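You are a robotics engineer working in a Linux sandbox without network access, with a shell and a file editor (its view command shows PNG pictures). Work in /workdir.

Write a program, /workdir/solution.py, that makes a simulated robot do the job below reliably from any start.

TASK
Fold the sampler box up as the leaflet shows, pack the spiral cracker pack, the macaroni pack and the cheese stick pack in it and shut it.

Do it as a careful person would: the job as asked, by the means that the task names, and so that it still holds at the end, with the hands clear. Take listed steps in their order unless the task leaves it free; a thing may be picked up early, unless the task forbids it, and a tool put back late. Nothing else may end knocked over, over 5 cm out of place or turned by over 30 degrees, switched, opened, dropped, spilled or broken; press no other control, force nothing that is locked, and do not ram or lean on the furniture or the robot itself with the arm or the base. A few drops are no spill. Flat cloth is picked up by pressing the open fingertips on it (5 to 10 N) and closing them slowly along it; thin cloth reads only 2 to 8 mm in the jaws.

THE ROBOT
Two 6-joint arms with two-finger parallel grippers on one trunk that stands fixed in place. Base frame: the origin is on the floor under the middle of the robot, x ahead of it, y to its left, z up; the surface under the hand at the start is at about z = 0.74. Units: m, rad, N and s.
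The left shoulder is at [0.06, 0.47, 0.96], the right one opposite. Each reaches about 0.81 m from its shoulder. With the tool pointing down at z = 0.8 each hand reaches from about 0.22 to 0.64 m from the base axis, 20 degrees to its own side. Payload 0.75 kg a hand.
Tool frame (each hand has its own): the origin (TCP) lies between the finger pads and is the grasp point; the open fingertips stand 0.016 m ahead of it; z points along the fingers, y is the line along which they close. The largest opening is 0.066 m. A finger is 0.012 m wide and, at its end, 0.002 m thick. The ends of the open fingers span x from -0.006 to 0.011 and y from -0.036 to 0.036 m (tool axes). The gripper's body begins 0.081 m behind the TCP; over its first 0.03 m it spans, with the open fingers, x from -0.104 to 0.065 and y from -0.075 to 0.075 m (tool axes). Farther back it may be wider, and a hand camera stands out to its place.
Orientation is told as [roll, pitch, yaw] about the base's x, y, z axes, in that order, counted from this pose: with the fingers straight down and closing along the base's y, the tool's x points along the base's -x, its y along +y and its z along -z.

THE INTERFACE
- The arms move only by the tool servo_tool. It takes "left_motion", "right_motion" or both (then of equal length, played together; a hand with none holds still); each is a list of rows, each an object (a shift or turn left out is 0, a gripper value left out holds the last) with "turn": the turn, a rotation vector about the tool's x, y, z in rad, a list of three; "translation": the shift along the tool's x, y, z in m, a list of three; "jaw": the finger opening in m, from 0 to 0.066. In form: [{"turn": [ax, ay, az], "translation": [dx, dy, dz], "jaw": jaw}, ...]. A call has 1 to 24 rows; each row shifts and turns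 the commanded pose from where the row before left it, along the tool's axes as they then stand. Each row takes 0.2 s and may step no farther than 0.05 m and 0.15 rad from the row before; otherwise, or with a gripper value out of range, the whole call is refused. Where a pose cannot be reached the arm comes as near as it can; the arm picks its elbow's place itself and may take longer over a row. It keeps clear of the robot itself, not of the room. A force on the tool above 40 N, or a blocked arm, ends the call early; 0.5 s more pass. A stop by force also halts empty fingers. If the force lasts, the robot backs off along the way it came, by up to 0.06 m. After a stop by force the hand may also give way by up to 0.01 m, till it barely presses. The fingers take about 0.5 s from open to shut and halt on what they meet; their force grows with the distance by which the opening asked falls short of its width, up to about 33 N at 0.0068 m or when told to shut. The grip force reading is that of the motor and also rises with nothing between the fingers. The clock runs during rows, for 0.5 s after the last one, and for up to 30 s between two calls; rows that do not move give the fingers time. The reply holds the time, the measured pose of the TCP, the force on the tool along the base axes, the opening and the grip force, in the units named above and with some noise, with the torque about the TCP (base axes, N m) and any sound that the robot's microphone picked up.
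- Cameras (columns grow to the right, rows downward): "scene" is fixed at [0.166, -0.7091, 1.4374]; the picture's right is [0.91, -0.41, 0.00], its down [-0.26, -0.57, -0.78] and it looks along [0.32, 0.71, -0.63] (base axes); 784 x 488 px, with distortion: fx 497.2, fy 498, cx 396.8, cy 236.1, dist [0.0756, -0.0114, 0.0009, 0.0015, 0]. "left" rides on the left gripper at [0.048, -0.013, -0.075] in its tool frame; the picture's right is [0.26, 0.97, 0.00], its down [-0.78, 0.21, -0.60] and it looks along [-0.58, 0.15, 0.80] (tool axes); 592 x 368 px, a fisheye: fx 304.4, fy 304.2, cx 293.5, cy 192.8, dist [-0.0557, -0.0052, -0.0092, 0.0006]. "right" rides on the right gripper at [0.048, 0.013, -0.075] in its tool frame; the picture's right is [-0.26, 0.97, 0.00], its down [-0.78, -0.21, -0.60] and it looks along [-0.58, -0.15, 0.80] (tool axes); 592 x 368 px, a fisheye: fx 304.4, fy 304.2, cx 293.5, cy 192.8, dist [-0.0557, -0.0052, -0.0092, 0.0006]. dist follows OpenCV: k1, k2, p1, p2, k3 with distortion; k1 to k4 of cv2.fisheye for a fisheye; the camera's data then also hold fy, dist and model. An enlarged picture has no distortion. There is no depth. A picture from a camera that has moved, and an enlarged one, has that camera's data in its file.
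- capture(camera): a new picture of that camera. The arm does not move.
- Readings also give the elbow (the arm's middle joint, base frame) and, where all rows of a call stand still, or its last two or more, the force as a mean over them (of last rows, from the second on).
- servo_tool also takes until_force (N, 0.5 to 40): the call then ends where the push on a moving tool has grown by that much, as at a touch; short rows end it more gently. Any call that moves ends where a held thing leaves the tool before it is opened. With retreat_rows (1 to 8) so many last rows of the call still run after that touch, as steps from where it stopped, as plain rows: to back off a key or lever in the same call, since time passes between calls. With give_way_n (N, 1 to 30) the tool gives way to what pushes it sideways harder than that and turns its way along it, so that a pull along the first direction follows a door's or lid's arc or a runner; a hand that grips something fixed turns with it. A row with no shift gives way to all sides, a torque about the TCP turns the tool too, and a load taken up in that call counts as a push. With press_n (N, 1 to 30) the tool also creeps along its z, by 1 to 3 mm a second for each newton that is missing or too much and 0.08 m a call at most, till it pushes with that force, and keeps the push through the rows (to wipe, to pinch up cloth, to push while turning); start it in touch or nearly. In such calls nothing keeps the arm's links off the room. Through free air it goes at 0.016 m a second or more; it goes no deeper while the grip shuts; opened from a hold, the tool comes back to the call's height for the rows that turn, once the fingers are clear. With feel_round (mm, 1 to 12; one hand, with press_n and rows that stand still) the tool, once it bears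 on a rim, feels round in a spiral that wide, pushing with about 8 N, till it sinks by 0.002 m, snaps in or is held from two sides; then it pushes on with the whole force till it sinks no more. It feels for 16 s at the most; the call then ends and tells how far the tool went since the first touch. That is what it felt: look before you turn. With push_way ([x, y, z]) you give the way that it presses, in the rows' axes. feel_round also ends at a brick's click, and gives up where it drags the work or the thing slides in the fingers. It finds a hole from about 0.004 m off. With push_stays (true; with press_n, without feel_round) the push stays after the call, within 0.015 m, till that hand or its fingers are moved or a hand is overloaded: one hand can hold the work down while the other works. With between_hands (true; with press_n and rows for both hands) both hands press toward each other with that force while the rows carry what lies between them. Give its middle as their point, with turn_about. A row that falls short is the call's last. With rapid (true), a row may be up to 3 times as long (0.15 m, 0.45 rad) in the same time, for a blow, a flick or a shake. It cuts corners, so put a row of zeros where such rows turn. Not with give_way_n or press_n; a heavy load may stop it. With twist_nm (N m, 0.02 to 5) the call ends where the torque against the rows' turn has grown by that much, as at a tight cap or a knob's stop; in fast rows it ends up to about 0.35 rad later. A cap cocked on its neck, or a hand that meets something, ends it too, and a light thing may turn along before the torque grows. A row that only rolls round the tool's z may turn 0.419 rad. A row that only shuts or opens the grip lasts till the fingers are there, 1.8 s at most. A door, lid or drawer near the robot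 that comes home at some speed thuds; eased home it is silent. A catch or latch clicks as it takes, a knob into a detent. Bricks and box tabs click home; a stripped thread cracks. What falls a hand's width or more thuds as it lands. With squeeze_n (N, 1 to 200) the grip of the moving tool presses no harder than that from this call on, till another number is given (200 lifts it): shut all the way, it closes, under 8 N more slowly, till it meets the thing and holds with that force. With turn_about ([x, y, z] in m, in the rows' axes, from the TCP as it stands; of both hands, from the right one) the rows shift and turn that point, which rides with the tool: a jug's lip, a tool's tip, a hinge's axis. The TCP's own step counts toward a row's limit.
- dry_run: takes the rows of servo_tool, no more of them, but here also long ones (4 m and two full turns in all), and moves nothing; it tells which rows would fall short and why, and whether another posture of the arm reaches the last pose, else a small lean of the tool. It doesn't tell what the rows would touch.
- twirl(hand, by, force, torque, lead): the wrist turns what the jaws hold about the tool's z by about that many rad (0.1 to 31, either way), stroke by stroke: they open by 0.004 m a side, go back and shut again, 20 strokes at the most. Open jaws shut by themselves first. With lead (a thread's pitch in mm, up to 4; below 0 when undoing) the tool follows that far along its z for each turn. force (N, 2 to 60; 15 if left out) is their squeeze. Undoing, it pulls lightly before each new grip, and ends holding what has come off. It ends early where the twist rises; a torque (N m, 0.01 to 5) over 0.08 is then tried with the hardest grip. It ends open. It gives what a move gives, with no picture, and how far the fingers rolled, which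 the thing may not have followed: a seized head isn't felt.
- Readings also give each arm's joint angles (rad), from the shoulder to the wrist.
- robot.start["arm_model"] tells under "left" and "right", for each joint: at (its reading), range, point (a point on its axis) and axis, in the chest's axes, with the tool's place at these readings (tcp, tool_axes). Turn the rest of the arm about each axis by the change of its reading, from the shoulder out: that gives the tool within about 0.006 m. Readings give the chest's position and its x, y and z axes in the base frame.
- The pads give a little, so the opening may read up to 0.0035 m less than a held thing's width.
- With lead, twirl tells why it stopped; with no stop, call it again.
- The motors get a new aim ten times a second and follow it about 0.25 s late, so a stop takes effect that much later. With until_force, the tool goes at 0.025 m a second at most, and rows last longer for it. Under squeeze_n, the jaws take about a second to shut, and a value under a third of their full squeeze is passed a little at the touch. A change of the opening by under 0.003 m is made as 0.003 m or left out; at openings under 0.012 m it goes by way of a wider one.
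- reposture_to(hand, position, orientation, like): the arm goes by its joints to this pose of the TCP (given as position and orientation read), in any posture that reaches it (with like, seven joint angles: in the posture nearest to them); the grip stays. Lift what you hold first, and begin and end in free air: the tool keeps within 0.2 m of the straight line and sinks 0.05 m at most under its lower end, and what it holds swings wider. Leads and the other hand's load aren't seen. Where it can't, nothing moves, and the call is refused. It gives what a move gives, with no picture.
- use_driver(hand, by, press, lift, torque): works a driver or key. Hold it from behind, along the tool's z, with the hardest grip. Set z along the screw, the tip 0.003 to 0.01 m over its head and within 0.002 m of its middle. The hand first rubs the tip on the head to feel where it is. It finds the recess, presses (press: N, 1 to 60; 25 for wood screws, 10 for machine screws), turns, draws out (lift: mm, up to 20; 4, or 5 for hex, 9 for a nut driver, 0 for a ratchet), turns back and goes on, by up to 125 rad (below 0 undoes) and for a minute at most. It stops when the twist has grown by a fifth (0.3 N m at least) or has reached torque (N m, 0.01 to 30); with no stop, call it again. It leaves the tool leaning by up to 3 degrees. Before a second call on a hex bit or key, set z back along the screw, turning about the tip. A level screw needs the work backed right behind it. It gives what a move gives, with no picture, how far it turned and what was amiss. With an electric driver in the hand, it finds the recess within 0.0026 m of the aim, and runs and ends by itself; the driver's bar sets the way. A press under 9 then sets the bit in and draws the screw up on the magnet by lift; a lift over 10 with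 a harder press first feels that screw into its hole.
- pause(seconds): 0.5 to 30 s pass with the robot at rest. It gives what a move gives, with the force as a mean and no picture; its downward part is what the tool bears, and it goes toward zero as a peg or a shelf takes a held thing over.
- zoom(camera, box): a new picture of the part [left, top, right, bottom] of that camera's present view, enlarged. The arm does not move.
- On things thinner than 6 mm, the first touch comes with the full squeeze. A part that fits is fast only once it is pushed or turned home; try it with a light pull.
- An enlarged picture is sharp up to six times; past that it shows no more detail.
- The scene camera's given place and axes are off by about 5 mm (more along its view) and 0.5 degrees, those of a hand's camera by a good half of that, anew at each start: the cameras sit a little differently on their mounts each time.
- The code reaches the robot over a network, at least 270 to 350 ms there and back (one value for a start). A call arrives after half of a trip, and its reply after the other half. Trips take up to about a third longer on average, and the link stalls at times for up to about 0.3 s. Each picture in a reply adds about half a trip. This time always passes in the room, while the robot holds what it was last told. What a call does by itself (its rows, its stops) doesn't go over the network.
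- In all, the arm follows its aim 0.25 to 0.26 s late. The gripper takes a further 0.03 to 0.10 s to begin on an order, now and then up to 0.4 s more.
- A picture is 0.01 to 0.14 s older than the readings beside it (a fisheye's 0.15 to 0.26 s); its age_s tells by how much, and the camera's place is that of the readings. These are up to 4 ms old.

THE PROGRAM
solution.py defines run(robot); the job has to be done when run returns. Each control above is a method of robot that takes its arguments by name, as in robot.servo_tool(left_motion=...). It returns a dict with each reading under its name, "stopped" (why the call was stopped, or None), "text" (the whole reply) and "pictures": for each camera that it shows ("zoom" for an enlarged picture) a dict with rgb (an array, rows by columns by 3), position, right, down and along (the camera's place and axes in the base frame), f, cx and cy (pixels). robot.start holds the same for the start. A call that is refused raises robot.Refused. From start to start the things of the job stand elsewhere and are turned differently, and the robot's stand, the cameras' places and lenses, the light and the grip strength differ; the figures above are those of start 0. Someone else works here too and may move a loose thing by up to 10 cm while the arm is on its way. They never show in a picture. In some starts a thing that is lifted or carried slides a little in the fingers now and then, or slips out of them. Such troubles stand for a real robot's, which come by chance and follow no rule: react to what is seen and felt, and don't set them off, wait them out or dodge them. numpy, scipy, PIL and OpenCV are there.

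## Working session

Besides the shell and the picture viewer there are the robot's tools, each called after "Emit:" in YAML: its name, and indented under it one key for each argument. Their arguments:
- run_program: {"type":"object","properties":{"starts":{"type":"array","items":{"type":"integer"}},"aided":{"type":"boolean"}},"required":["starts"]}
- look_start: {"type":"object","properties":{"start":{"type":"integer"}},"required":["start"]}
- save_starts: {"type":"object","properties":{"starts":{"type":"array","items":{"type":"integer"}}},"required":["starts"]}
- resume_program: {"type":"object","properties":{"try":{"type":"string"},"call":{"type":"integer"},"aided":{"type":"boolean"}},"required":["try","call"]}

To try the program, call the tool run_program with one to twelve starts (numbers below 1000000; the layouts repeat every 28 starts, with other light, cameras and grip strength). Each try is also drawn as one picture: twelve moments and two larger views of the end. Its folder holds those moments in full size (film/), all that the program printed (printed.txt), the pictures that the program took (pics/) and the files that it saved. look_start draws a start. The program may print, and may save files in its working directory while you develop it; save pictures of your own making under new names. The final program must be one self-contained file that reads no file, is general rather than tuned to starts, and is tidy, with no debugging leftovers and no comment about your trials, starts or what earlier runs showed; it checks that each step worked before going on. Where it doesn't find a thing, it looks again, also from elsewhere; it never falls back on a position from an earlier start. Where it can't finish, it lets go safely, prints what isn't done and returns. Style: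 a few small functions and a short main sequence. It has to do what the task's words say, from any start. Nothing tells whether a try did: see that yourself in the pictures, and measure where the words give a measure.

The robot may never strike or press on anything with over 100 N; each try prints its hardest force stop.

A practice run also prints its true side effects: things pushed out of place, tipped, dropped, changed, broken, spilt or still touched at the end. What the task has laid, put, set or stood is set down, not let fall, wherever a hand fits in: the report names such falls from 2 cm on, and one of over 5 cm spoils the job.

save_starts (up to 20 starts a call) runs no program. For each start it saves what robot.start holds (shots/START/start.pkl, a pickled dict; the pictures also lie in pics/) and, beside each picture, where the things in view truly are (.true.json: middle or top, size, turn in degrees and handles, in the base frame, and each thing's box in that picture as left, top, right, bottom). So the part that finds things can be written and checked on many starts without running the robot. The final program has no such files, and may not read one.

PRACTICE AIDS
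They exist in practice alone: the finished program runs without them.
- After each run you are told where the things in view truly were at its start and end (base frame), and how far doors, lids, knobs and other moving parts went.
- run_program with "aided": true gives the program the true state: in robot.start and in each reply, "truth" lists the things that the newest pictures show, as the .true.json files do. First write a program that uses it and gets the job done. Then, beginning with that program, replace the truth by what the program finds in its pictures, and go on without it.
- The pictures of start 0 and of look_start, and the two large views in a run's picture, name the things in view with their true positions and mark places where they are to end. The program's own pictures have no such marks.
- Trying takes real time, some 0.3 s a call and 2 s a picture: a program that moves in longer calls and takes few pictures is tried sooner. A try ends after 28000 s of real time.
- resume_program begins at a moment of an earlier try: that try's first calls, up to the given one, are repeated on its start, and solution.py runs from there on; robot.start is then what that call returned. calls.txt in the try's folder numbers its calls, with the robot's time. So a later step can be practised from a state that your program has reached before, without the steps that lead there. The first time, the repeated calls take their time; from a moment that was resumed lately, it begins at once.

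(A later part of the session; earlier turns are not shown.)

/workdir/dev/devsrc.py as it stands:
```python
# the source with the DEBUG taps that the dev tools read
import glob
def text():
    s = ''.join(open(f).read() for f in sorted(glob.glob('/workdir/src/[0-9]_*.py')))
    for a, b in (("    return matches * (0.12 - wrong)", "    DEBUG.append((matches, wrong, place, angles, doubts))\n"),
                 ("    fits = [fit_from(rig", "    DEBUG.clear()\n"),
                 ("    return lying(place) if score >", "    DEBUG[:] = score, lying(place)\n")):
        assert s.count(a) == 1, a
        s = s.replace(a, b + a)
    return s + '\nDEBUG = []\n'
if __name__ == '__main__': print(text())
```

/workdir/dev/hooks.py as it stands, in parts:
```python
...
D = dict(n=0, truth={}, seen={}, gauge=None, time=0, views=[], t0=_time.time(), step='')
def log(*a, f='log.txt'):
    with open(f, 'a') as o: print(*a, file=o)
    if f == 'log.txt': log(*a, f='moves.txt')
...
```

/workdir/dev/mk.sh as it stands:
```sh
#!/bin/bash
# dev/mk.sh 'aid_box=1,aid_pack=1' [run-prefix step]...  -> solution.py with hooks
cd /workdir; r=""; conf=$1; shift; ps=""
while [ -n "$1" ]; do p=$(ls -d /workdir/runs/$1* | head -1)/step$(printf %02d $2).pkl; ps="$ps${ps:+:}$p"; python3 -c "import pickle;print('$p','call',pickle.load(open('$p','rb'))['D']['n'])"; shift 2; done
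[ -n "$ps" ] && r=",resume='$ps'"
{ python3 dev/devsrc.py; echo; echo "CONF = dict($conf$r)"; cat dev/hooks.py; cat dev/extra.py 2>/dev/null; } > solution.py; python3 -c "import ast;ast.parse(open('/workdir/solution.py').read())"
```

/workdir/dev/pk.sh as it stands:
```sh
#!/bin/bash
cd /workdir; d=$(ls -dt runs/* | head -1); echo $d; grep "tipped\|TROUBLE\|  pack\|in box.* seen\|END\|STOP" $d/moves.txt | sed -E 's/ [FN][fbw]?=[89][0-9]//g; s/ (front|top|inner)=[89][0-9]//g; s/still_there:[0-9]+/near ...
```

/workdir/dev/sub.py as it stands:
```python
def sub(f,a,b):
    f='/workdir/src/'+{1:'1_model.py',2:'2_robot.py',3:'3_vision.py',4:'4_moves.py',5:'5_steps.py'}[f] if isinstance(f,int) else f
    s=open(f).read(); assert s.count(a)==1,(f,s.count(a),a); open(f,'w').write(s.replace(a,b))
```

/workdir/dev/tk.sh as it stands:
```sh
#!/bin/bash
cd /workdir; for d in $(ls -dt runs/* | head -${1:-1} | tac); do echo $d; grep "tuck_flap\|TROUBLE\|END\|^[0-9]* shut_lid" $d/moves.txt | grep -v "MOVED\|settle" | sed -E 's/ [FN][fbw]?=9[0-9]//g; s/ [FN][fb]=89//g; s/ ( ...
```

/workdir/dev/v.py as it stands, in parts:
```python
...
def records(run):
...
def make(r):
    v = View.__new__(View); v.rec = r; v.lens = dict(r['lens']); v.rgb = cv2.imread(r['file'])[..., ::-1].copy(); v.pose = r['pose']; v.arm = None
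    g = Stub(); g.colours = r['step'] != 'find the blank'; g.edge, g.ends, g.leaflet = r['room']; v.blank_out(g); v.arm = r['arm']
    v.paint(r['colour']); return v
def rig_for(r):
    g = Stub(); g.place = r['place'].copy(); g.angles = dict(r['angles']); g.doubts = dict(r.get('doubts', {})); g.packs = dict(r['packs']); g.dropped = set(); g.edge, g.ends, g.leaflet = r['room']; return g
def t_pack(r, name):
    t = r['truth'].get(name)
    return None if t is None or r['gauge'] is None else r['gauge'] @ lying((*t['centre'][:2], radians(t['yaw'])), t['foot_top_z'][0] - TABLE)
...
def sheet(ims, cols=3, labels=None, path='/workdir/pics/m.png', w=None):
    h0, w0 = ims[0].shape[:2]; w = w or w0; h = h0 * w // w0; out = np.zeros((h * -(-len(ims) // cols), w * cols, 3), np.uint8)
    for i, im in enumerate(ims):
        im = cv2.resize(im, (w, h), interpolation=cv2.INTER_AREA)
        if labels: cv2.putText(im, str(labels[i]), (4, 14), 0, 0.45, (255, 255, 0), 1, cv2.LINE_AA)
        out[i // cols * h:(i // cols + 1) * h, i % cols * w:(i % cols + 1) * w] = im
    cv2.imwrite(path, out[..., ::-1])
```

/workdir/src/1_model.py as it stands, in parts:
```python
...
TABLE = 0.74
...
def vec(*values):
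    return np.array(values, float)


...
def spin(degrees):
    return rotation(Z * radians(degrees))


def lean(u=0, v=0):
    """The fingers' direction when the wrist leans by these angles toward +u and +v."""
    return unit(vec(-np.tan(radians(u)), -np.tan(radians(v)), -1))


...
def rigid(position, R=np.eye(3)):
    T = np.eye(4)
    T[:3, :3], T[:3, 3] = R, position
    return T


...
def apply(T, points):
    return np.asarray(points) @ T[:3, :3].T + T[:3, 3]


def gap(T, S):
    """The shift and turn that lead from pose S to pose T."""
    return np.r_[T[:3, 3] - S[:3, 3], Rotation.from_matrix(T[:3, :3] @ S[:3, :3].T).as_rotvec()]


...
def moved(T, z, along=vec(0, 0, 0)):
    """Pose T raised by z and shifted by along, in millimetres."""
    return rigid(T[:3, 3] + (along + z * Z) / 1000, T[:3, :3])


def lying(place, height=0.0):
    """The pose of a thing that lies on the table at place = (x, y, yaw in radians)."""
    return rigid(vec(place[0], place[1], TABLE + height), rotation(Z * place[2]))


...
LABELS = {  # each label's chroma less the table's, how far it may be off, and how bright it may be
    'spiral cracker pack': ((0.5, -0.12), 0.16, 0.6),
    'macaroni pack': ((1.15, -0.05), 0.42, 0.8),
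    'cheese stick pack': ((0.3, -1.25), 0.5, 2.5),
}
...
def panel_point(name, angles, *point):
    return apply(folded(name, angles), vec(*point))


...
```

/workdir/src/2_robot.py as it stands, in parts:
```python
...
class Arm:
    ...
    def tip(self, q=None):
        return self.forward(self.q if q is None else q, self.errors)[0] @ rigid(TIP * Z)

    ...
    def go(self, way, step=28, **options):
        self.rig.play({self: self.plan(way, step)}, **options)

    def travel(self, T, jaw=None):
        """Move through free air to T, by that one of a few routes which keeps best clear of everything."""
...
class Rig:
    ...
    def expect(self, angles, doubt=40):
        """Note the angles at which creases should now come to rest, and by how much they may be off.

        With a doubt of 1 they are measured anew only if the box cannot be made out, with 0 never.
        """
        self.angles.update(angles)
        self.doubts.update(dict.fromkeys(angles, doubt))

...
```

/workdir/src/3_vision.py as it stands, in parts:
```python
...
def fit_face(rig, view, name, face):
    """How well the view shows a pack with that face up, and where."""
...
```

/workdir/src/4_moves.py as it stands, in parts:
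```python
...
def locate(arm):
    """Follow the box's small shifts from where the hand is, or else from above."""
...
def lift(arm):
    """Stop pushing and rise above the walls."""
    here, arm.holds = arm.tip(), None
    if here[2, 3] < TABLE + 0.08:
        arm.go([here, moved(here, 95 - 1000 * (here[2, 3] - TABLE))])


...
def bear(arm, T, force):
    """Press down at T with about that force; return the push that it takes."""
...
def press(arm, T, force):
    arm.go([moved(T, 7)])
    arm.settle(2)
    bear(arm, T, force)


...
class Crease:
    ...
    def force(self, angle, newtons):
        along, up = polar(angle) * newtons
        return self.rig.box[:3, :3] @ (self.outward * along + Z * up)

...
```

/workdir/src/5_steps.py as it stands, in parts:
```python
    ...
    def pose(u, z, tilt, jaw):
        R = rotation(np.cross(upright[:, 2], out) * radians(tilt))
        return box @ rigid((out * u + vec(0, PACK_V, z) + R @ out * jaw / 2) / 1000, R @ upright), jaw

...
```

```bash
cd /workdir && for s in 244 247 249; do echo == $s; grep "tuck_flap\|lower_lid\|TROUBLE\|END\|^[0-9]* shut_lid" runs/093_start$s/moves.txt | grep -v "MOVED\|settle" | sed -E 's/ [FN][fbw]?=9[0-9]//g; s/ [FN][fb]=89//g; s/ (front|top|inner)=[89][0-9]//g; s/<[a-z_]+//; s/ g[0-9]+//g; s/ r\[[^]]*\] e\[[-0-9]+ [-0-9]+ ([-0-9]+)\] F\[[^]]*\] w[0-9.]+/ rz\1/' | cut -c1-150; done; sed -n '/^14 put/,/^15 put/p' runs/093_start251/moves.txt | grep "pack \|TROUBLE\|pick_up\|slide" | sed -E 's/\|.*//' | cut -c1-130 | head -70
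```

```text
== 244
634 travel:385 rz5 | lid=-1 flap=56 (430,41,-2.7) 
635 lower_lid:1645 rz2 | flap=56 (430,41,-2.7) 
636 lower_lid:1646 rz4 | lid=46 flap=56 (430,41,-2.5) 
637 lower_lid:1649 l[2 108 64] e[2 0 0] F[-0 1 -3] w66.0 | back=91 lid=46 flap=56 (430,41,-2.5) 
638 lower_lid:1650 rz2 | lid=69 flap=56 (430,41,-2.5) 
645 tuck_flap:1663 l[5 87 67] e[5 4 2] F[-3 5 1] w66.0 rz-3 | lid=70 flap=81 (430,40,-2.4) 
646 tuck_flap:1663 l[5 70 65] e[5 6 -0] F[-5 6 -1] w66.0 rz-1 | lid=69 flap=104 (430,40,-2.2) 
647 tuck_flap:1663 l[3 68 57] e[3 4 1] F[1 1 1] w10.1 rz2 | lid=72 flap=104 (432,35,-1.2) 
648 tuck_flap:1663 l[1 64 50] e[1 -1 1] F[4 -1 4] w65.9 rz6 | lid=73 flap=107 (433,34,-3.1) 
649 tuck_flap:1663 l[2 66 50] e[2 1 1] F[6 -4 -3] w10.7 rz14 | lid=72 flap=109 (435,37,-2.5) 
  TROUBLE 649 the flap does not go in tuck_flap:1666:1674 | lid=72 flap=109
663 travel:385 rz-2 | lid=43 flap=63 (433,42,-1.4) 
664 lower_lid:1645 rz-1 | lid=43 flap=63 (433,42,-1.4) 
665 lower_lid:1646 rz3 | lid=60 flap=63 (434,42,-1.2) 
666 lower_lid:1649 l[0 106 64] e[0 -2 -0] F[0 1 -3] w65.7 | back=81 lid=60 flap=63 (434,42,-1.3) 
667 lower_lid:1650 rz-1 | lid=73 flap=63 (434,42,-1.3) 
671 tuck_flap:1663 l[1 82 66] e[1 -1 1] F[-4 5 1] w65.7 rz-5 | lid=72 flap=88 (434,41,-1.3) 
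672 tuck_flap:1663 l[1 66 65] e[1 2 -0] F[-5 7 -0] w65.7 rz-3 | lid=71 flap=107 (435,40,-1.1) 
673 tuck_flap:1663 l[1 64 56] e[1 -0 -0] F[1 0 2] w10.3 rz-1 | lid=74 flap=107 (431,36,0.3) 
674 tuck_flap:1663 l[-3 60 49] e[-3 -5 0] F[4 -2 4] w65.8 rz3 | lid=75 flap=110 (433,33,-1.8) 
675 tuck_flap:1663 l[-4 59 50] e[-4 -6 1] F[3 -2 -2] w9.5 rz0 | lid=81 flap=113 (434,32,-2.6) 
676 tuck_flap:1663 l[-4 67 58] e[-4 -6 1] F[5 -3 -3] w65.7 rz2 | lid=84 flap=92 (435,30,-1.5) 
677 tuck_flap:1667 l[-2 115 98] e[-2 -1 -2] F[4 -3 -3] w65.7 | lid=84 flap=92 (435,30,-1.5) 
678 shut_lid:1678 rz-0 | lid=91 flap=88 (435,30,-1.5) 
END @689 t=1548 real=1274 flap=87 (434,31,-1.9)
== 247
575 travel:385 rz4 | lid=-1 flap=56 (415,43,-0.7) 
576 lower_lid:1645 rz2 | flap=56 (416,43,-0.8) 
577 lower_lid:1646 rz1 | lid=46 flap=56 (416,43,-0.4) 
578 lower_lid:1649 l[2 108 64] e[2 0 -0] F[0 1 -4] w66.1 | back=91 lid=46 flap=56 (416,43,-0.5) 
579 lower_lid:1650 rz2 | lid=69 flap=56 (416,44,-0.4) 
584 tuck_flap:1663 l[1 83 66] e[1 0 1] F[-4 6 -0] w66.1 rz-3 | lid=68 flap=88 (415,43,-0.9) 
585 tuck_flap:1663 l[1 65 64] e[1 1 -1] F[-5 6 -1] w66.1 rz-1 | lid=67 flap=113 (416,43,-0.8) 
586 tuck_flap:1663 l[1 63 58] e[1 -1 2] F[1 2 2] w10.9 rz2 | lid=71 flap=115 (413,41,1.1) 
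587 tuck_flap:1663 l[-2 62 51] e[-2 -3 2] F[1 1 0] w65.8 rz4 | lid=72 flap=115 (415,38,-1.0) 
588 tuck_flap:1663 l[-3 62 49] e[-3 -3 -0] F[4 -2 -3] w10.1 rz0 | lid=80 flap=114 (415,37,-1.8) 
589 tuck_flap:1663 l[-4 66 59] e[-4 -7 2] F[4 -4 -3] w65.5 rz0 | lid=84 flap=92 (410,32,-1.7) 
590 tuck_flap:1667 l[-1 114 100] e[-1 -1 0] F[4 -2 -2] w65.5 | lid=85 flap=92 (410,32,-1.7) 
591 shut_lid:1678 rz1 | lid=92 flap=88 (410,32,-1.7) 
END @602 t=1284 real=1075 flap=87 (410,32,-1.7)
== 249
  TROUBLE 358 the tabs do not click home press_tabs_home:1502:1536<lock_front:1551 | front=52 top=40 inner=73
649 travel:385 rz3 | lid=-1 flap=56 (413,40,-0.5) 
650 lower_lid:1645 rz0 | lid=-2 flap=56 (414,42,-0.3) 
651 lower_lid:1646 rz2 | lid=44 flap=56 (414,42,-0.3) 
652 lower_lid:1649 l[1 108 63] e[1 0 -1] F[0 1 -4] w66.0 | back=91 lid=44 flap=56 (414,42,-0.3) 
653 lower_lid:1650 rz2 | lid=67 flap=56 (414,42,-0.3) 
657 tuck_flap:1663 l[-1 85 63] e[-1 2 -2] F[-6 6 -1] w66.0 rz-3 | lid=67 flap=84 (415,42,-0.3) 
658 tuck_flap:1663 l[0 68 62] e[0 4 -3] F[-5 7 -1] w66.0 rz0 | lid=64 flap=110 (416,42,-0.3) 
659 tuck_flap:1663 l[0 64 55] e[0 0 -1] F[4 1 1] w10.2 rz2 | lid=68 flap=116 (416,41,-0.3) 
660 tuck_flap:1663 l[-2 64 47] e[-2 -1 -2] F[2 -0 -1] w66.0 rz2 | lid=70 flap=117 (417,40,-0.8) 
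661 tuck_flap:1663 l[-2 63 47] e[-2 -2 -2] F[5 -3 -4] w9.9 rz3 | lid=73 flap=120 (416,40,-0.3) 
662 tuck_flap:1663 l[-2 71 56] e[-2 -2 -1] F[5 -3 -2] w66.0 rz1 | lid=83 flap=108 (415,38,-1.0) 
663 tuck_flap:1667 l[-2 116 98] e[-2 1 -2] F[4 -3 -4] w66.0 | lid=84 flap=92 (415,33,-0.3) 
664 shut_lid:1678 rz-0 | lid=91 flap=89 (415,33,-0.3) 
END @672 t=1469 real=1197 flap=88 (415,33,-0.3)
14 put the macaroni pack in @575 t=1335 real=1032 F=91 N=91 Ff=90 Nf=90 Fb=93 Nb=92 front=90 top=92 inner=87 Nw=97 (424,42,-1.1)
  pack 577 macaro find_pack:995 err [-1.2  0.4  0. ] -0.3 0.79
579 travel:385<pick_up l[262 166 78] e[-4 -0 -6] F[-7 4 1] w66.1 g0 
  pack 580 macaro still_there:1240 err [-0.3  0.2  0. ] 1.2 0.79
581 pick_up:1261<set_aside l[271 167 47] e[4 1 4] F[-6 3 2] w66.1 g0 
582 settle:396<pick_up l[266 168 36] e[-1 2 -6] F[12 -6 -2] w66.1 g0 
583 settle:396<pick_up l[266 167 40] e[-1 1 -3] F[1 -0 -3] w66.1 g0 
584 settle:396<pick_up l[266 164 42] e[-2 -2 -0] F[5 -3 -3] w66.1 g0 
  pack 588 spiral find_pack:995 err [-3.4 -3.1 -3. ] 1.7 0.54
  pack 588 macaro find_pack:995 err [-1.1  0.4  0. ] -0.3 0.79
589 travel:385<pick_up l[269 165 91] e[3 -2 7] F[-6 4 1] w66.1 g0 
  pack 590 macaro still_there:1240 err [ 0.1 -0.4  0. ] 1.2 0.81
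591 pick_up:1261<set_aside l[269 164 47] e[1 -1 4] F[-11 6 2] w66.1 g0 
592 settle:396<pick_up l[268 165 43] e[0 -1 0] F[8 -3 -1] w66.1 g0 
  pack 596 spiral find_pack:995 err [-3.6 -4.3 -3. ] 1.7 0.57
  pack 596 macaro find_pack:995 err [-1.2 -0.2  0. ] -0.3 0.76
597 travel:385<pick_up l[268 166 86] e[2 -0 2] F[-11 5 1] w66.1 g0 
  pack 598 macaro still_there:1240 err [-0.6 -0.5  0. ] -0.3 0.80
599 pick_up:1261<set_aside l[265 167 44] e[-2 2 2] F[0 0 0] w66.1 g0 
600 settle:396<pick_up l[266 166 42] e[-1 -0 -0] F[-11 6 2] w66.1 g0 
  pack 604 spiral find_pack:995 err [-4.1 -3.9 -3. ] 0.2 0.56
  pack 604 macaro find_pack:995 err [-0.7 -0.7  0. ] -0.3 0.78
605 travel:385<pick_up l[268 165 87] e[1 -0 3] F[-11 5 0] w66.1 g0 
  pack 606 macaro still_there:1240 err [ 0.4 -0.3  0. ] -0.3 0.79
607 pick_up:1261<set_aside l[267 166 41] e[-1 1 -2] F[-4 3 1] w66.1 g0 
608 settle:396<pick_up l[267 166 41] e[-1 0 -2] F[2 -1 -0] w66.1 g0 
609 settle:396<pick_up l[268 166 41] e[0 0 -2] F[12 -5 -3] w66.1 g0 
610 settle:396<pick_up l[267 166 40] e[-1 0 -2] F[13 -6 -3] w66.1 g0 
  pack 614 spiral find_pack:995 err [-3.1 -3.2 -3. ] 1.7 0.57
  pack 614 macaro find_pack:995 err [-0.7 -0.   0. ] 1.2 0.75
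615 travel:385<pick_up l[268 163 90] e[1 -3 5] F[-11 6 1] w66.1 g0 
  pack 616 macaro still_there:1240 err [ 0.6 -1.3  0. ] -0.8 0.80
617 pick_up:1261<set_aside l[269 162 46] e[1 -3 4] F[2 -2 2] w66.1 g0 
618 settle:396<pick_up l[270 165 45] e[2 -0 2] F[-1 -0 1] w66.1 g0 
619 settle:396<pick_up l[267 164 39] e[-1 -0 -4] F[11 -6 -1] w66.1 g0 
620 settle:396<pick_up l[266 166 38] e[-2 1 -5] F[7 -3 -3] w66.1 g0 
  pack 624 spiral find_pack:995 err [-3.2 -3.5 -3. ] -1.3 0.55
  pack 624 macaro find_pack:995 err [-0.4  0.2  0. ] 0.7 0.78
625 travel:385<pick_up l[268 169 88] e[1 3 4] F[-10 6 0] w66.1 g0 
  pack 626 macaro still_there:1240 err [0.1 0.6 0. ] 1.2 0.79
627 pick_up:1261<set_aside l[264 168 42] e[-3 2 -0] F[-3 2 3] w66.1 g0 
628 settle:396<pick_up l[267 165 43] e[-1 -2 1] F[-11 5 2] w66.1 g0 
629 settle:396<pick_up l[269 165 45] e[1 -1 2] F[-10 4 2] w66.1 g0 
630 settle:396<pick_up l[269 166 42] e[1 -1 -1] F[-12 5 1] w66.1 g0 
  pack 634 spiral find_pack:995 err [-3.1 -3.2 -3. ] 0.2 0.58
  pack 634 macaro find_pack:995 err [-0.2 -0.1  0. ] 0.7 0.76
  TROUBLE 634 the macaroni pack keeps moving pick_up:1267<set_aside:1340<put_in:1391 
  pack 641 spiral find_pack:995 err [-3.  -2.2 -3. ] 0.2 0.54
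  pack 641 macaro find_pack:995 err [-0.4  0.6  0. ] -0.3 0.79
642 travel:385<pick_up l[268 163 85] e[2 -2 1] F[-4 2 1] w66.1 g0 
  pack 643 macaro still_there:1240 err [ 0.2 -0.3  0. ] -0.3 0.79
644 pick_up:1261<set_aside l[266 164 41] e[-1 -0 -1] F[0 -0 2] w66.1 g0 
645 settle:396<pick_up l[265 163 40] e[-2 -1 -3] F[-8 3 0] w66.1 g0 
646 settle:396<pick_up l[267 163 40] e[-1 -2 -2] F[5 -4 -2] w66.1 g0 
647 settle:396<pick_up l[267 165 39] e[0 1 -3] F[13 -6 -4] w66.1 g0 
  pack 651 spiral find_pack:995 err [-3.8 -4.  -3. ] 0.2 0.55
  pack 651 macaro find_pack:995 err [ 0.  -0.7  0. ] -0.3 0.79
652 travel:385<pick_up l[271 165 90] e[4 1 5] F[-2 1 2] w66.1 g0 
  pack 653 macaro still_there:1240 err [0.1 0.1 0. ] 1.2 0.78
654 pick_up:1261<set_aside l[268 165 43] e[0 0 1] F[2 -0 3] w66.1 g0 
  pack 658 spiral find_pack:995 err [-3.1 -3.6 -3. ] 0.2 0.57
  pack 658 macaro find_pack:995 err [-0.3 -0.6  0. ] 0.7 0.74
659 travel:385<pick_up l[269 165 91] e[3 1 6] F[0 -1 1] w66.1 g0 
  pack 660 macaro still_there:1240 err [0.9 0.2 0. ] 0.7 0.79
661 pick_up:1261<set_aside l[267 166 45] e[-1 1 3] F[1 0 2] w66.1 g0 
662 settle:396<pick_up l[267 165 42] e[-1 -0 -1] F[-11 6 2] w66.1 g0 
  pack 666 spiral find_pack:995 err [-3.5 -3.8 -3. ] 0.2 0.54
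  pack 666 macaro find_pack:995 err [0.1 0.1 0. ] 0.7 0.77
667 travel:385<pick_up l[269 165 86] e[2 0 1] F[-11 6 1] w66.1 g0 
  pack 668 macaro still_there:1240 err [0.4 0.6 0. ] 1.2 0.79
```

```bash
cd /workdir && cat dev/v.py; cat dev/t48.py; grep -n "^ *\(585\|593\|601\) " runs/093_start251/calls.txt; sed -n '/^14 put/,/^15 put/p' runs/093_start251/moves.txt | grep "pack \|TROUBLE\|pick_up\|slide" | sed -E 's/\|.*//' | cut -c1-130 | tail -n +71 | head -40
```

```text
"""offline views: load(run) -> list of View objects with .rec"""
import glob, pickle, os, numpy as np, cv2
import sys as _s; _s.path.insert(0,'/workdir/dev'); import devsrc; src = devsrc.text()
exec(compile(src, 'src', 'exec'), globals())
np.set_printoptions(precision=2, suppress=True, linewidth=200)
SHORT = {'far side':'F','near side':'N','far front ear':'Ff','near front ear':'Nf','far back ear':'Fb','near back ear':'Nb','front wall':'front','wall top':'top','inner wall':'inner','back wall':'back','lid':'lid','far wing':'Fw','near wing':'Nw','flap':'flap'}
class Stub: pass
def records(run):
    d = sorted(glob.glob(f'/workdir/runs/{run}*'))[0]; R = pickle.load(open(d + '/views.pkl', 'rb'))
    fs = sorted((f for f in glob.glob(d + '/pics/*.png')), key=lambda f: int(os.path.basename(f).split('_')[0]))
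    first = int(os.path.basename(fs[0]).split('_')[0]); fs = [f for f in fs if int(os.path.basename(f).split('_')[0]) != first or not os.path.basename(f).startswith('000')]
    fs = fs[len(fs) - len(R):]
    for i, (r, f) in enumerate(zip(R, fs)):
        assert (r['arm'] or 'scene') in f, (run, i, f)
        r['file'], r['run'], r['i'] = f, os.path.basename(d), i
    known = {}
    for r in R:
        now = {n: r['truth'][n]['now'] for n in SHORT if n in r['truth']}
        r['t_now'] = now; r['t_angles'] = {**r['angles'], **now}
    return R
def make(r):
    v = View.__new__(View); v.rec = r; v.lens = dict(r['lens']); v.rgb = cv2.imread(r['file'])[..., ::-1].copy(); v.pose = r['pose']; v.arm = None
    g = Stub(); g.colours = r['step'] != 'find the blank'; g.edge, g.ends, g.leaflet = r['room']; v.blank_out(g); v.arm = r['arm']
    v.paint(r['colour']); return v
def rig_for(r):
    g = Stub(); g.place = r['place'].copy(); g.angles = dict(r['angles']); g.doubts = dict(r.get('doubts', {})); g.packs = dict(r['packs']); g.dropped = set(); g.edge, g.ends, g.leaflet = r['room']; return g
def t_pack(r, name):
    t = r['truth'].get(name)
    return None if t is None or r['gauge'] is None else r['gauge'] @ lying((*t['centre'][:2], radians(t['yaw'])), t['foot_top_z'][0] - TABLE)
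def draw(v, place=None, angles=None, colour=(0, 0, 255), im=None, k=1):
    im = cv2.resize(v.rgb, None, fx=k, fy=k, interpolation=cv2.INTER_CUBIC) if im is None else im
    if place is not None:
        for name in PANELS:
            p = (v.project(apply(panel_pose(place, angles, name), RIMS[name][0] + 1.5 * Z)) + 0.5) * k - 0.5
            cv2.polylines(im, [np.round(p * 16).astype(np.int32)], True, colour, 1, cv2.LINE_AA, 4)
    return im
def sheet(ims, cols=3, labels=None, path='/workdir/pics/m.png', w=None):
    h0, w0 = ims[0].shape[:2]; w = w or w0; h = h0 * w // w0; out = np.zeros((h * -(-len(ims) // cols), w * cols, 3), np.uint8)
    for i, im in enumerate(ims):
        im = cv2.resize(im, (w, h), interpolation=cv2.INTER_AREA)
        if labels: cv2.putText(im, str(labels[i]), (4, 14), 0, 0.45, (255, 255, 0), 1, cv2.LINE_AA)
        out[i // cols * h:(i // cols + 1) * h, i % cols * w:(i % cols + 1) * w] = im
    cv2.imwrite(path, out[..., ::-1])
import sys; sys.path.insert(0,'/workdir/dev')
from v import *
# plain-face score that a pack would get if its label were painted over; and false hits of the plain faces
for run in sorted(glob.glob('/workdir/runs/'+sys.argv[1]+'*')):
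    R=records(os.path.basename(run)); out=[]; false=[]
    for r in R:
        if not r['arm'] or 'find_pack' not in r['who']: continue
        g=rig_for(r)
        for name in LABELS:
            t=r['truth'].get(name)
            if r['gauge'] is None: continue
            v=make(r); T=t_pack(r,name); eye=v.pose[:3,3]
            if t and t['tilt']>10: continue
            if T is not None and norm(T[:2,3]-r['place'][:2])<0.09 and norm(T[:2,3]-eye[:2])<0.13 and name.split()[0] in r['step']:
                s,p=fit_face(g,v,name,'label')
                if s<0.53: continue
                P=lying(p,0.028); quad=v.project(apply(P,np.array([(-18,-23,0),(18,-23,0),(18,23,0),(-18,23,0)])/1000))
                m=cv2.fillConvexPoly(np.zeros(v.green.shape,np.uint8),np.int32(quad),1)>0
                v.tint[m]=LABELS[name][0]; v.bright[m]=0.4
                s2,p2=fit_face(g,v,name,'bottom'); out.append(f'{name[0]}{s2:.2f}')
            elif T is None or norm(T[:2,3]-eye[:2])>0.3:
                false.append((round(float(max(fit_face(g,v,name,f)[0] for f in ('side','bottom'))),2),name[0],r['n']))
    print(run[-3:],' '.join(out),'| false',max(false),len(false),flush=True)
585:585 1354.9 s capture
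593:593 1371.3 s capture
601:601 1387.7 s capture
669 pick_up:1261<set_aside l[268 165 40] e[0 0 -2] F[2 0 2] w66.1 g0 
670 settle:396<pick_up l[267 166 38] e[-1 1 -4] F[9 -4 -3] w66.1 g0 
671 settle:396<pick_up l[267 166 40] e[-1 0 -3] F[12 -6 -3] w66.1 g0 
672 settle:396<pick_up l[267 164 44] e[-0 -1 2] F[2 -0 -2] w66.1 g0 
  pack 676 spiral find_pack:995 err [-3.3 -4.  -3. ] 0.2 0.55
  pack 676 macaro find_pack:995 err [-0.8 -0.6  0. ] -0.3 0.76
677 travel:385<pick_up l[269 165 94] e[2 1 10] F[-11 5 1] w66.1 g0 
  pack 678 macaro still_there:1240 err [1.1 0.4 0. ] 1.2 0.81
679 pick_up:1261<set_aside l[269 166 49] e[1 1 7] F[-9 5 2] w66.1 g0 
680 settle:396<pick_up l[270 165 46] e[2 -1 4] F[-5 3 2] w66.1 g0 
681 settle:396<pick_up l[266 164 39] e[-2 -1 -4] F[-12 6 2] w66.1 g0 
682 settle:396<pick_up l[267 163 38] e[-2 -2 -5] F[11 -6 -3] w66.1 g0 
  pack 686 spiral find_pack:995 err [-3.6 -4.4 -3. ] 0.2 0.55
  pack 686 macaro find_pack:995 err [0.8 0.5 0. ] 1.2 0.76
688 travel:385<pick_up l[269 166 87] e[1 1 2] F[-10 6 1] w66.1 g0 
  pack 689 macaro still_there:1240 err [-1.  -0.7  0. ] -0.3 0.78
690 pick_up:1261<set_aside l[267 164 41] e[1 0 -2] F[2 -0 2] w66.1 g0 
691 settle:396<pick_up l[263 164 35] e[-3 0 -7] F[11 -6 -3] w66.1 g0 
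692 settle:396<pick_up l[267 163 43] e[1 -0 0] F[-2 1 -2] w66.1 g0 
  pack 693 macaro still_there:1240 err [-0.9 -0.4  0. ] -0.3 0.79
694 pick_up:1264<set_aside l[269 163 19] e[3 -1 5] F[-10 6 2] w66.1 g0 
695 close_on:1056<pick_up l[271 161 21] e[5 -3 6] F[-5 3 1] w38.6 g13 
  pack 706 spiral find_pack:995 err [-1.1 -4.3 -3. ] 1.7 0.61
  pack 706 macaro find_pack:995 err [-0.9 -0.7  0. ] 0.2 0.79
708 travel:385<pick_up l[118 231 81] e[-1 -2 -1] F[-7 3 1] w66.1 g0 
  pack 709 macaro still_there:1240 err [-0.5 -1.2  0. ] 0.2 0.80
710 pick_up:1261<put_in l[118 231 41] e[-2 -1 1] F[1 0 1] w66.1 g0 
711 settle:396<pick_up l[121 230 39] e[0 -2 -1] F[-7 3 1] w66.1 g0 
712 settle:396<pick_up l[119 232 36] e[-1 -0 -4] F[9 -3 -2] w66.1 g0 
713 settle:396<pick_up l[121 234 40] e[1 2 -0] F[-1 -1 -3] w66.1 g0 
  pack 714 macaro still_there:1240 err [ 0.5 -0.5  0. ] 0.2 0.82
715 pick_up:1264<put_in l[123 233 14] e[1 0 2] F[-1 0 2] w66.1 g0 
716 close_on:1056<pick_up l[122 233 12] e[1 1 -0] F[-2 0 2] w37.1 g16 
  pack 730 spiral find_pack:995 err [ 0.7 -1.1 -3. ] -1.3 0.66
  pack 730 macaro find_pack:995 err [ 0.6 -0.6 -3. ] 1.2 0.77
15 put the cheese stick pack in @730 t=1641 real=1249 F=91 N=91 Ff=90 Nf=90 Fb=93 Nb=92 front=90 top=92 inner=87 Nw=97 (424,42,-1.
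```

```bash
cd /workdir && cat > dev/t50.py <<'E'
import sys; sys.path.insert(0,'/workdir/dev')
from v import *
R=records('093_start251'); ims=[];lab=[]
for r in R:
    if r['n'] in (580,585,593,693,588,714):
        v=make(r); g=rig_for(r); s,p=fit_face(g,v,'macaroni pack','label'); T=t_pack(r,'macaroni pack')
        eye=v.pose[:3,3]; c=apply(T,0.028*Z)
        print(r['n'],round(s,2),np.round(p,3),np.round(T[:3,3],3),np.round(eye,3),'ratio',round(norm(c-eye)/(eye[2]-c[2]),2)); ims.append(v.rgb); lab.append(f"{r['n']} {s:.2f}")
sheet(ims,3,lab,w=400)
E
python3 dev/t50.py
```

```text
580 0.79 [0.69 0.2  1.8 ] [0.69 0.2  0.74] [0.6  0.18 0.87] ratio 1.34
585 0.38 [0.69 0.19 1.15] [0.69 0.2  0.74] [0.61 0.17 0.83] ratio 1.69
588 0.79 [0.69 0.2  1.77] [0.69 0.2  0.74] [0.65 0.2  1.02] ratio 1.02
593 0.43 [0.69 0.2  1.3 ] [0.69 0.2  0.74] [0.61 0.18 0.83] ratio 1.67
693 0.79 [0.69 0.2  1.77] [0.69 0.2  0.74] [0.69 0.22 0.88] ratio 1.02
714 0.82 [0.55 0.27 1.75] [0.55 0.27 0.74] [0.5  0.25 0.87] ratio 1.12
```

View /workdir/pics/m.png

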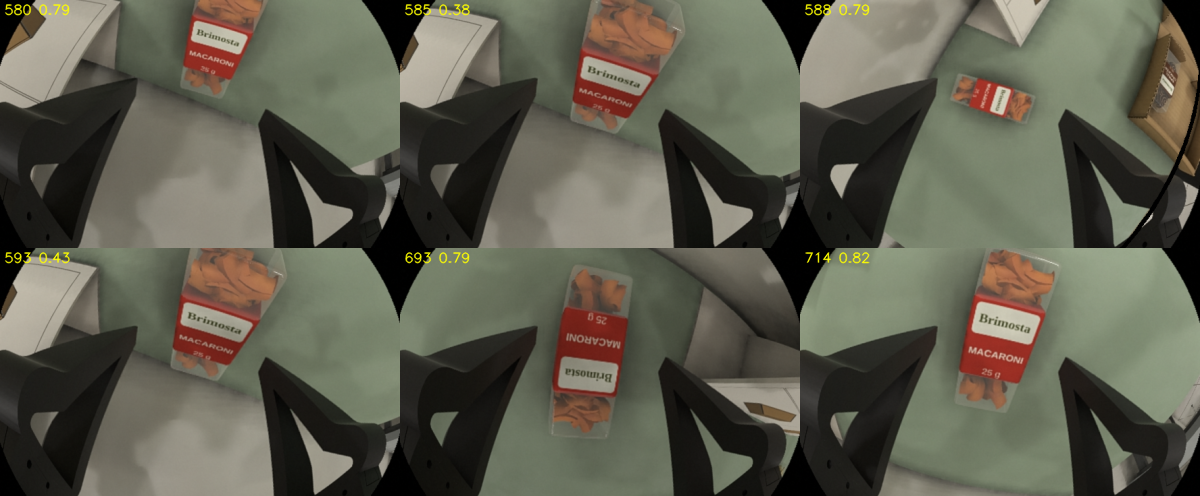

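```bash
cd /workdir && python3 - <<'E'
import sys; sys.path.insert(0,'dev')
from sub import sub
sub(3, "steep = norm(points - eye, axis=2) < 1.6 * (eye[2] - TABLE - height)", "steep = norm(points - eye, axis=2) < max(0.14, 1.6 * (eye[2] - TABLE - height))")
E
cat > dev/t51.py <<'E'
import sys; sys.path.insert(0,'/workdir/dev')
from v import *
for run in sorted(glob.glob('/workdir/runs/093*')+glob.glob('/workdir/runs/084*')):
  for r in records(os.path.basename(run)):
    if 'still_there' not in r['who']: continue
    eye=r['pose'][:3,3]
    for name in LABELS:
        T=t_pack(r,name)
        if T is None or r['truth'][name]['tilt']>10: continue
        c=apply(T,0.028*Z); d=norm(c-eye); ratio=d/(eye[2]-c[2])
        if d<0.13 and ratio>1.35:
            v=make(r); g=rig_for(r); s,p=fit_face(g,v,name,'label')
            print(run[-3:],r['n'],name[:5],round(s,2),np.round((vec(*p[:2])-T[:2,3])*1000,1),round((np.degrees(gap(lying(p),T)[5])+90)%180-90,1),'ratio',round(ratio,2),'d',round(d,3))
E
python3 dev/t51.py; sed -n '/^14 put/,/^15 put/p' runs/093_start253/moves.txt | grep "pack \|TROUBLE\|pick_up\|slide\|MOVED" | sed -E 's/\|.*//' | cut -c1-130 | head -24
```

```text
237 425 spira 0.64 [-0.4 -1.2] -2.3 ratio 1.69 d 0.111
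237 425 macar 0.0 [588.2 -16.1] 62.7 ratio 1.78 d 0.117
237 435 spira 0.64 [-0.  -1.8] -0.8 ratio 1.76 d 0.111
237 435 macar 0.0 [586.8 -15.5] 62.7 ratio 1.81 d 0.115
237 445 spira 0.64 [ 0.8 -1.2] -0.8 ratio 1.76 d 0.113
237 445 macar 0.0 [586.7 -13.2] 62.7 ratio 1.78 d 0.114
237 453 spira 0.65 [-0.5 -2.2] -2.3 ratio 1.71 d 0.112
237 453 macar 0.0 [588.  -14.8] 62.7 ratio 1.78 d 0.116
237 463 spira 0.65 [-0.8 -0.8] -0.8 ratio 1.71 d 0.111
237 463 macar 0.0 [587.8 -15.7] 62.7 ratio 1.79 d 0.116
237 473 spira 0.65 [-1.4 -0.4] -2.3 ratio 1.41 d 0.113
251 585 macar 0.77 [ 0.5 -0.4] -0.3 ratio 1.69 d 0.113
251 593 macar 0.78 [0.7 0.2] -0.3 ratio 1.67 d 0.111
251 601 macar 0.78 [-0.2  0.1] -0.3 ratio 1.69 d 0.112
251 611 macar 0.76 [0.8 0.9] -0.3 ratio 1.71 d 0.11
251 621 macar 0.78 [-0.7 -0.6] -0.3 ratio 1.75 d 0.11
251 631 macar 0.77 [ 0.7 -0.1] -0.3 ratio 1.66 d 0.11
251 648 macar 0.77 [-0.2  0.3] -0.3 ratio 1.72 d 0.109
251 655 macar 0.79 [-1.1 -0.2] 1.2 ratio 1.67 d 0.111
251 663 macar 0.76 [ 1.8 -0. ] 1.2 ratio 1.67 d 0.111
251 673 macar 0.77 [ 1.7 -0. ] -0.3 ratio 1.63 d 0.113
251 683 macar 0.76 [ 0.6 -0.3] 1.2 ratio 1.79 d 0.109
14 put the macaroni pack in @478 t=1080 real=917 F=91 N=91 Ff=90 Nf=90 Fb=94 Nb=92 front=90 top=93 inner=86 Nw=97 (399,37,-1.4)
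  pack 480 macaro find_pack:995 err [-1.1 -0.2  0. ] -0.9 0.75
481 travel:385<pick_up l[276 265 89] e[-2 -5 0] F[-5 -1 1] w66.0 g0 
  pack 482 macaro still_there:1240 err [-0.7 -1.4  0. ] -0.9 0.78
483 pick_up:1261<set_aside l[278 266 49] e[1 -3 2] F[2 -2 2] w66.0 g0 
484 settle:396<pick_up l[278 268 48] e[0 -1 1] F[7 -2 -1] w66.0 g0 
485 settle:396<pick_up l[276 270 43] e[-1 0 -5] F[10 -4 -3] w66.0 g0 
486 settle:396<pick_up l[277 271 46] e[-1 2 -1] F[3 -2 -3] w66.0 g0 
  pack 487 macaro still_there:1240 err [-0.7 -0.8  0. ] -0.9 0.78
488 pick_up:1264<set_aside l[277 270 22] e[-1 0 3] F[-1 2 2] w66.0 g0 
  MOVED 489 macaroni pack close_on:1056<pick_up<set_aside [0.68  0.304 0.754] [0.7   0.304 0.754] -1 seen at 488
489 close_on:1056<pick_up l[281 269 28] e[3 -1 9] F[-0 -0 5] w1.3 g4 
  TROUBLE 489 the fingers missed the macaroni pack close_on:1060<pick_up:1265<set_aside:1340<put_in:1391 
  pack 497 macaro find_pack:995 err [0.4 0.6 0. ] -1.4 0.74
499 travel:385<slide_pack l[306 268 88] e[-0 0 1] F[-9 3 2] w46.4 g0 
  pack 500 macaro still_there:1240 err [-0.9  1.6  0. ] -0.4 0.79
501 slide_pack:1322<set_aside l[304 266 37] e[-2 -1 -0] F[0 0 2] w18.3 g0 
502 settle:396<slide_pack l[306 267 37] e[-0 -1 0] F[-9 4 2] w0.0 g15 
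  MOVED 503 macaroni pack slide_pack:1324<set_aside<put_in [0.701 0.304 0.754] [0.641 0.336 0.754] -1 seen at 502
503 slide_pack:1324<set_aside l[247 297 31] e[2 -5 4] F[8 -3 9] w0.0 g15 
504 slide_pack:1325<set_aside l[246 296 88] e[-1 -1 -3] F[-0 1 -4] w0.0 g14 
  pack 506 macaro find_pack:995 err [0.2 1.6 0. ] -0.4 0.76
507 travel:385<pick_up l[241 301 82] e[2 -1 0] F[-13 2 0] w66.0 g0 
  pack 508 macaro still_there:1240 err [ 0.2 -0.8  0. ] 0.6 0.79
```

```bash
cd /workdir && grep -l "slide_pack" runs/*/moves.txt | tr '\n' ' '; echo; grep -H "close_on.*pick_up" runs/07[5-9]*/moves.txt runs/08[0-4]*/moves.txt runs/093*/moves.txt | grep -v "MOVED\|TROUBLE" | sed -E 's/\|.*//; s/runs\///; s/\/moves.txt//' | awk '{z=$5; gsub("]","",z); e=$8; gsub("]","",e); if (z-e>15.5) print}' | cut -c1-120
```

```text
runs/083_start223/moves.txt runs/093_start253/moves.txt 
081_start225:542 close_on:1043<pick_up l[284 270 19] e[3 0 2] F[-6 2 2] w40.7 g15 
093_start253:489 close_on:1056<pick_up l[281 269 28] e[3 -1 9] F[-0 -0 5] w1.3 g4 
```

```bash
cd /workdir && python3 - <<'E'
import sys; sys.path.insert(0,'dev')
from sub import sub
sub(5, "grip = rigid(Z * (12 + 0.3 * abs(u)) / 1000", "grip = rigid(Z * (12 + 0.2 * abs(u)) / 1000")
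sub(5, "(0, 8, -8, 16, -16, 24, -24))", "(0, 8, -8, 16, -16))")
E
cp -r src dev/src_093
cat > dev/extra.py <<'E'

def tabinfo(tag):
    a = {n: D['truth'][n]['now'] for n in ('front wall', 'wall top', 'inner wall') if n in D['truth']}
    p = panel_point('inner wall', a, 0, 191.4, 1.5); L, R = RIG[0].arms
    log(f"TAB {D['n']} {tag:10s} f={a['front wall']:.1f} t={a['wall top']:.1f} i={a['inner wall']:.1f} tab v={p[1]:.2f} z={p[2]:.2f} w={L.width:.1f} g={L.grip:.0f} Fl={L.force[2]:.0f} Fr={R.force[2]:.0f} clicks={RIG[0].clicks}")
RIG = []
def press_tabs_home(rig):
    RIG[:] = [rig]
    left, right = rig.arms
    rig.expect({'front wall': 90.5, 'wall top': 60, 'inner wall': 119}, 1.5)
    on_crest, clicks = lambda: rig.pose((-55, 74, 57), lean(-22, -25), spin(315) @ V), rig.clicks
    lift(right)
    right.travel(moved(on_crest(), 70), 0)
    locate(right)
    crest, grip = on_crest(), left.tip()
    tabinfo('start')
    press(right, crest, 16); tabinfo('press')
    left.go([(grip, 0)] * 5, squeeze_n=5); tabinfo('sq5')
    bear(right, crest, 31); tabinfo('bear')
    for _ in range(3):
        for squeeze, pull in ((3, 0), (10, 12), (200, 17)):
            for k in range(2):
                left.go([(grip, 0, pull)] * 2, squeeze_n=squeeze); tabinfo(f'{squeeze},{pull}')
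        left.go([(left.tip(), jaw) for jaw in (0, 0, 15, 15)] + [(grip, 15)] * 2); tabinfo('open')
        if rig.clicks > clicks: break
    raise SystemError
E
dev/mk.sh 'aid_box=0,aid_pack=0,until=10,stop=1' 093_start249 9 093_start250 9
```

```text
/workdir/runs/093_start249/step09.pkl call 316
/workdir/runs/093_start250/step09.pkl call 255
```

Emit:
resume_program:
  try: "runs/093_start250"
  call: 255
  aided: true

```text
start 250: the program ran to its end; ended at 675 s after 29 calls; force stops 0; side effects: sampler roll is still touched; picture: runs/094_start250/film.png
truly, at the start (base frame, m): sampler box middle [0.395, 0.062, 0.741], turned -175.0 degrees; spiral cracker pack middle [0.607, 0.319, 0.754], turned -70.0 degrees; sampler box inside top [0.395, 0.06, 0.743], turned -175.0 degrees; macaroni pack middle [0.513, 0.374, 0.754], turned 180.0 degrees; cheese stick pack middle [0.405, -0.398, 0.754], turned -97.0 degrees; sampler box right back ear middle [0.294, -0.055, 0.741], turned to 0.0 degrees (shut 90.0, open 0.0); sampler box right lid wing middle [0.314, -0.159, 0.741], turned to 0.0 degrees (shut 90.0, open 0.0); sampler box back wall middle [0.405, -0.045, 0.741], turned to -0.0 degrees (shut 90.0, open 0.0); sampler box lid middle [0.415, -0.146, 0.741], turned to 0.0 degrees (shut 90.0, open 0.0); sampler box right side middle [0.284, 0.052, 0.741], turned to 0.0 degrees (shut 90.0, open 0.0); sampler box lid flap middle [0.424, -0.243, 0.741], turned to 0.0 degrees (shut 90.0, open 0.0); sampler box left lid wing middle [0.516, -0.14, 0.741], turned to 0.0 degrees (shut 90.0, open 0.0); sampler box left back ear middle [0.517, -0.034, 0.741], turned to 0.0 degrees (shut 90.0, open 0.0); sampler box leaflet middle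 [0.623, -0.002, 0.89], turned -88.0 degrees; sampler box inner wall middle [0.38, 0.226, 0.741], turned to -0.0 degrees (shut 90.0, open 0.0); sampler box wall top middle [0.383, 0.198, 0.741], turned to -0.0 degrees (shut 90.0, open 0.0)
truly, at the end (base frame, m): sampler box middle [0.384, 0.036, 0.742], turned -179.0 degrees; spiral cracker pack middle [0.607, 0.319, 0.754], turned -70.0 degrees; sampler box inside top [0.384, 0.035, 0.743], turned -179.0 degrees; macaroni pack middle [0.513, 0.374, 0.754], turned 180.0 degrees; cheese stick pack middle [0.405, -0.398, 0.754], turned -97.0 degrees; sampler box left front ear middle [0.439, 0.116, 0.766], turned to 89.7 degrees (shut 90.0, open 0.0); sampler box right front ear middle [0.326, 0.114, 0.766], turned to 89.7 degrees (shut 90.0, open 0.0); sampler box wall top middle [0.383, 0.114, 0.792], turned to 94.4 degrees (shut 90.0, open 0.0); sampler box inner wall middle [0.383, 0.111, 0.767], turned to 86.2 degrees (shut 90.0, open 0.0); sampler box front wall middle [0.383, 0.118, 0.767], turned to 90.1 degrees (shut 90.0, open 0.0); sampler box right side middle [0.298, 0.035, 0.767], turned to 91.5 degrees (shut 90.0, open 0.0); sampler box left side middle [0.47, 0.038, 0.767], turned to 91.5 degrees (shut 90.0, open 0.0); sampler box right back ear middle [0.329, -0.042, 0.767], turned to 92.7 degrees (shut 90.0, open 0.0); sampler box left back ear middle [0.443, -0.039, 0.767], turned to 93.1 degrees (shut 90.0, open 0.0); sampler box back wall middle [0.387, -0.071, 0.742], turned to -0.4 degrees (shut 90.0, open 0.0); sampler box leaflet middle [0.623, -0.002, 0.89], turned -88.0 degrees
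truly, parts that move: sampler box right back ear turns from 90 (shut) to 0 (open) degrees: 0 at the start, -76.2 to 156.8 on the way, 92.7 at the end; sampler box right lid wing turns from 90 (shut) to 0 (open) degrees: 0 at the start, 0 to 0.3 on the way, 0.3 at the end; sampler box back wall turns from 90 (shut) to 0 (open) degrees: -0 at the start, -3 to 1.3 on the way, -0.4 at the end; sampler box lid turns from 90 (shut) to 0 (open) degrees: 0 at the start, -0.4 to 2.3 on the way, 0 at the end; sampler box right side turns from 90 (shut) to 0 (open) degrees: 0 at the start, 0 to 160.2 on the way, 91.5 at the end; sampler box lid flap turns from 90 (shut) to 0 (open) degrees: 0 at the start, 0 to 0.4 on the way, 0.3 at the end; sampler box left lid wing turns from 90 (shut) to 0 (open) degrees: 0 at the start, 0 to 0.3 on the way, 0.2 at the end; sampler box left back ear turns from 90 (shut) to 0 (open) degrees: 0 at the start, -78.5 to 157.9 on the way, 93.1 at the end
stopped
```

Emit:
resume_program:
  try: "runs/093_start249"
  call: 316
  aided: true

```text
start 249: the program ran to its end; ended at 777 s after 30 calls; force stops 0; side effects: sampler roll is still touched; picture: runs/095_start249/film.png
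truly, at the start (base frame, m): sampler box middle [0.401, -0.022, 0.741], turned 144.0 degrees; spiral cracker pack middle [0.484, 0.327, 0.754], turned -79.0 degrees; sampler box inside top [0.4, -0.024, 0.743], turned 144.0 degrees; macaroni pack middle [0.341, 0.204, 0.754], turned 148.0 degrees; cheese stick pack middle [0.385, -0.392, 0.754], turned -139.0 degrees; sampler box right front ear middle [0.375, 0.131, 0.741], turned to -0.0 degrees (shut 90.0, open 0.0); sampler box back wall middle [0.337, -0.109, 0.741], turned to -0.0 degrees (shut 90.0, open 0.0); sampler box lid middle [0.277, -0.191, 0.741], turned to -0.0 degrees (shut 90.0, open 0.0); sampler box wall top middle [0.482, 0.087, 0.741], turned to -0.0 degrees (shut 90.0, open 0.0); sampler box inner wall middle [0.499, 0.11, 0.741], turned to -0.0 degrees (shut 90.0, open 0.0); sampler box front wall middle [0.465, 0.064, 0.741], turned to -0.0 degrees (shut 90.0, open 0.0); sampler box left back ear middle [0.428, -0.175, 0.741], turned to 0.0 degrees (shut 90.0, open 0.0); sampler box left lid wing middle [0.357, -0.254, 0.741], turned to 0.0 degrees (shut 90.0, open 0.0); sampler box right side middle [0.311, 0.044, 0.741], turned to 0.0 degrees (shut 90.0, open 0.0); sampler box right back ear middle [0.248, -0.042, 0.741], turned to 0.0 degrees (shut 90.0, open 0.0); sampler box right lid wing middle [0.193, -0.133, 0.741], turned to 0.0 degrees (shut 90.0, open 0.0)
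truly, at the end (base frame, m): sampler box middle [0.385, 0.037, 0.742], turned -180.0 degrees; spiral cracker pack middle [0.484, 0.327, 0.754], turned -79.0 degrees; sampler box inside top [0.385, 0.036, 0.744], turned -180.0 degrees; macaroni pack middle [0.332, 0.338, 0.754], turned 149.0 degrees; cheese stick pack middle [0.408, -0.406, 0.754], turned -140.0 degrees; sampler box left front ear middle [0.441, 0.116, 0.766], turned to 89.6 degrees (shut 90.0, open 0.0); sampler box right front ear middle [0.328, 0.116, 0.766], turned to 89.6 degrees (shut 90.0, open 0.0); sampler box inner wall middle [0.385, 0.113, 0.767], turned to 85.5 degrees (shut 90.0, open 0.0); sampler box front wall middle [0.385, 0.119, 0.767], turned to 89.6 degrees (shut 90.0, open 0.0); sampler box wall top middle [0.385, 0.116, 0.792], turned to 95.0 degrees (shut 90.0, open 0.0); sampler box right side middle [0.299, 0.037, 0.768], turned to 91.4 degrees (shut 90.0, open 0.0); sampler box left side middle [0.47, 0.038, 0.768], turned to 91.5 degrees (shut 90.0, open 0.0); sampler box right back ear middle [0.327, -0.039, 0.767], turned to 93.8 degrees (shut 90.0, open 0.0); sampler box left back ear middle [0.442, -0.039, 0.767], turned to 93.5 degrees (shut 90.0, open 0.0); sampler box back wall middle [0.385, -0.07, 0.742], turned to -0.5 degrees (shut 90.0, open 0.0); sampler box right lid wing middle [0.283, -0.175, 0.742], turned to 0.5 degrees (shut 90.0, open 0.0)
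truly, parts that move: sampler box right front ear turns from 90 (shut) to 0 (open) degrees: -0 at the start, -75.2 to 157.1 on the way, 89.6 at the end; sampler box back wall turns from 90 (shut) to 0 (open) degrees: -0 at the start, -5.9 to 1.5 on the way, -0.5 at the end; sampler box lid turns from 90 (shut) to 0 (open) degrees: -0 at the start, -0.4 to 4.5 on the way, -0.4 at the end; sampler box wall top turns from 90 (shut) to 0 (open) degrees: -0 at the start, -0.5 to 95 on the way, 95 at the end; sampler box inner wall turns from 90 (shut) to 0 (open) degrees: -0 at the start, -0 to 131.4 on the way, 85.5 at the end; sampler box front wall turns from 90 (shut) to 0 (open) degrees: -0 at the start, -5.7 to 90.7 on the way, 89.6 at the end; sampler box left back ear turns from 90 (shut) to 0 (open) degrees: 0 at the start, -78.6 to 158.6 on the way, 93.5 at the end; sampler box left lid wing turns from 90 (shut) to 0 (open) degrees: 0 at the start, 0 to 0.7 on the way, 0.5 at the end
stopped
```

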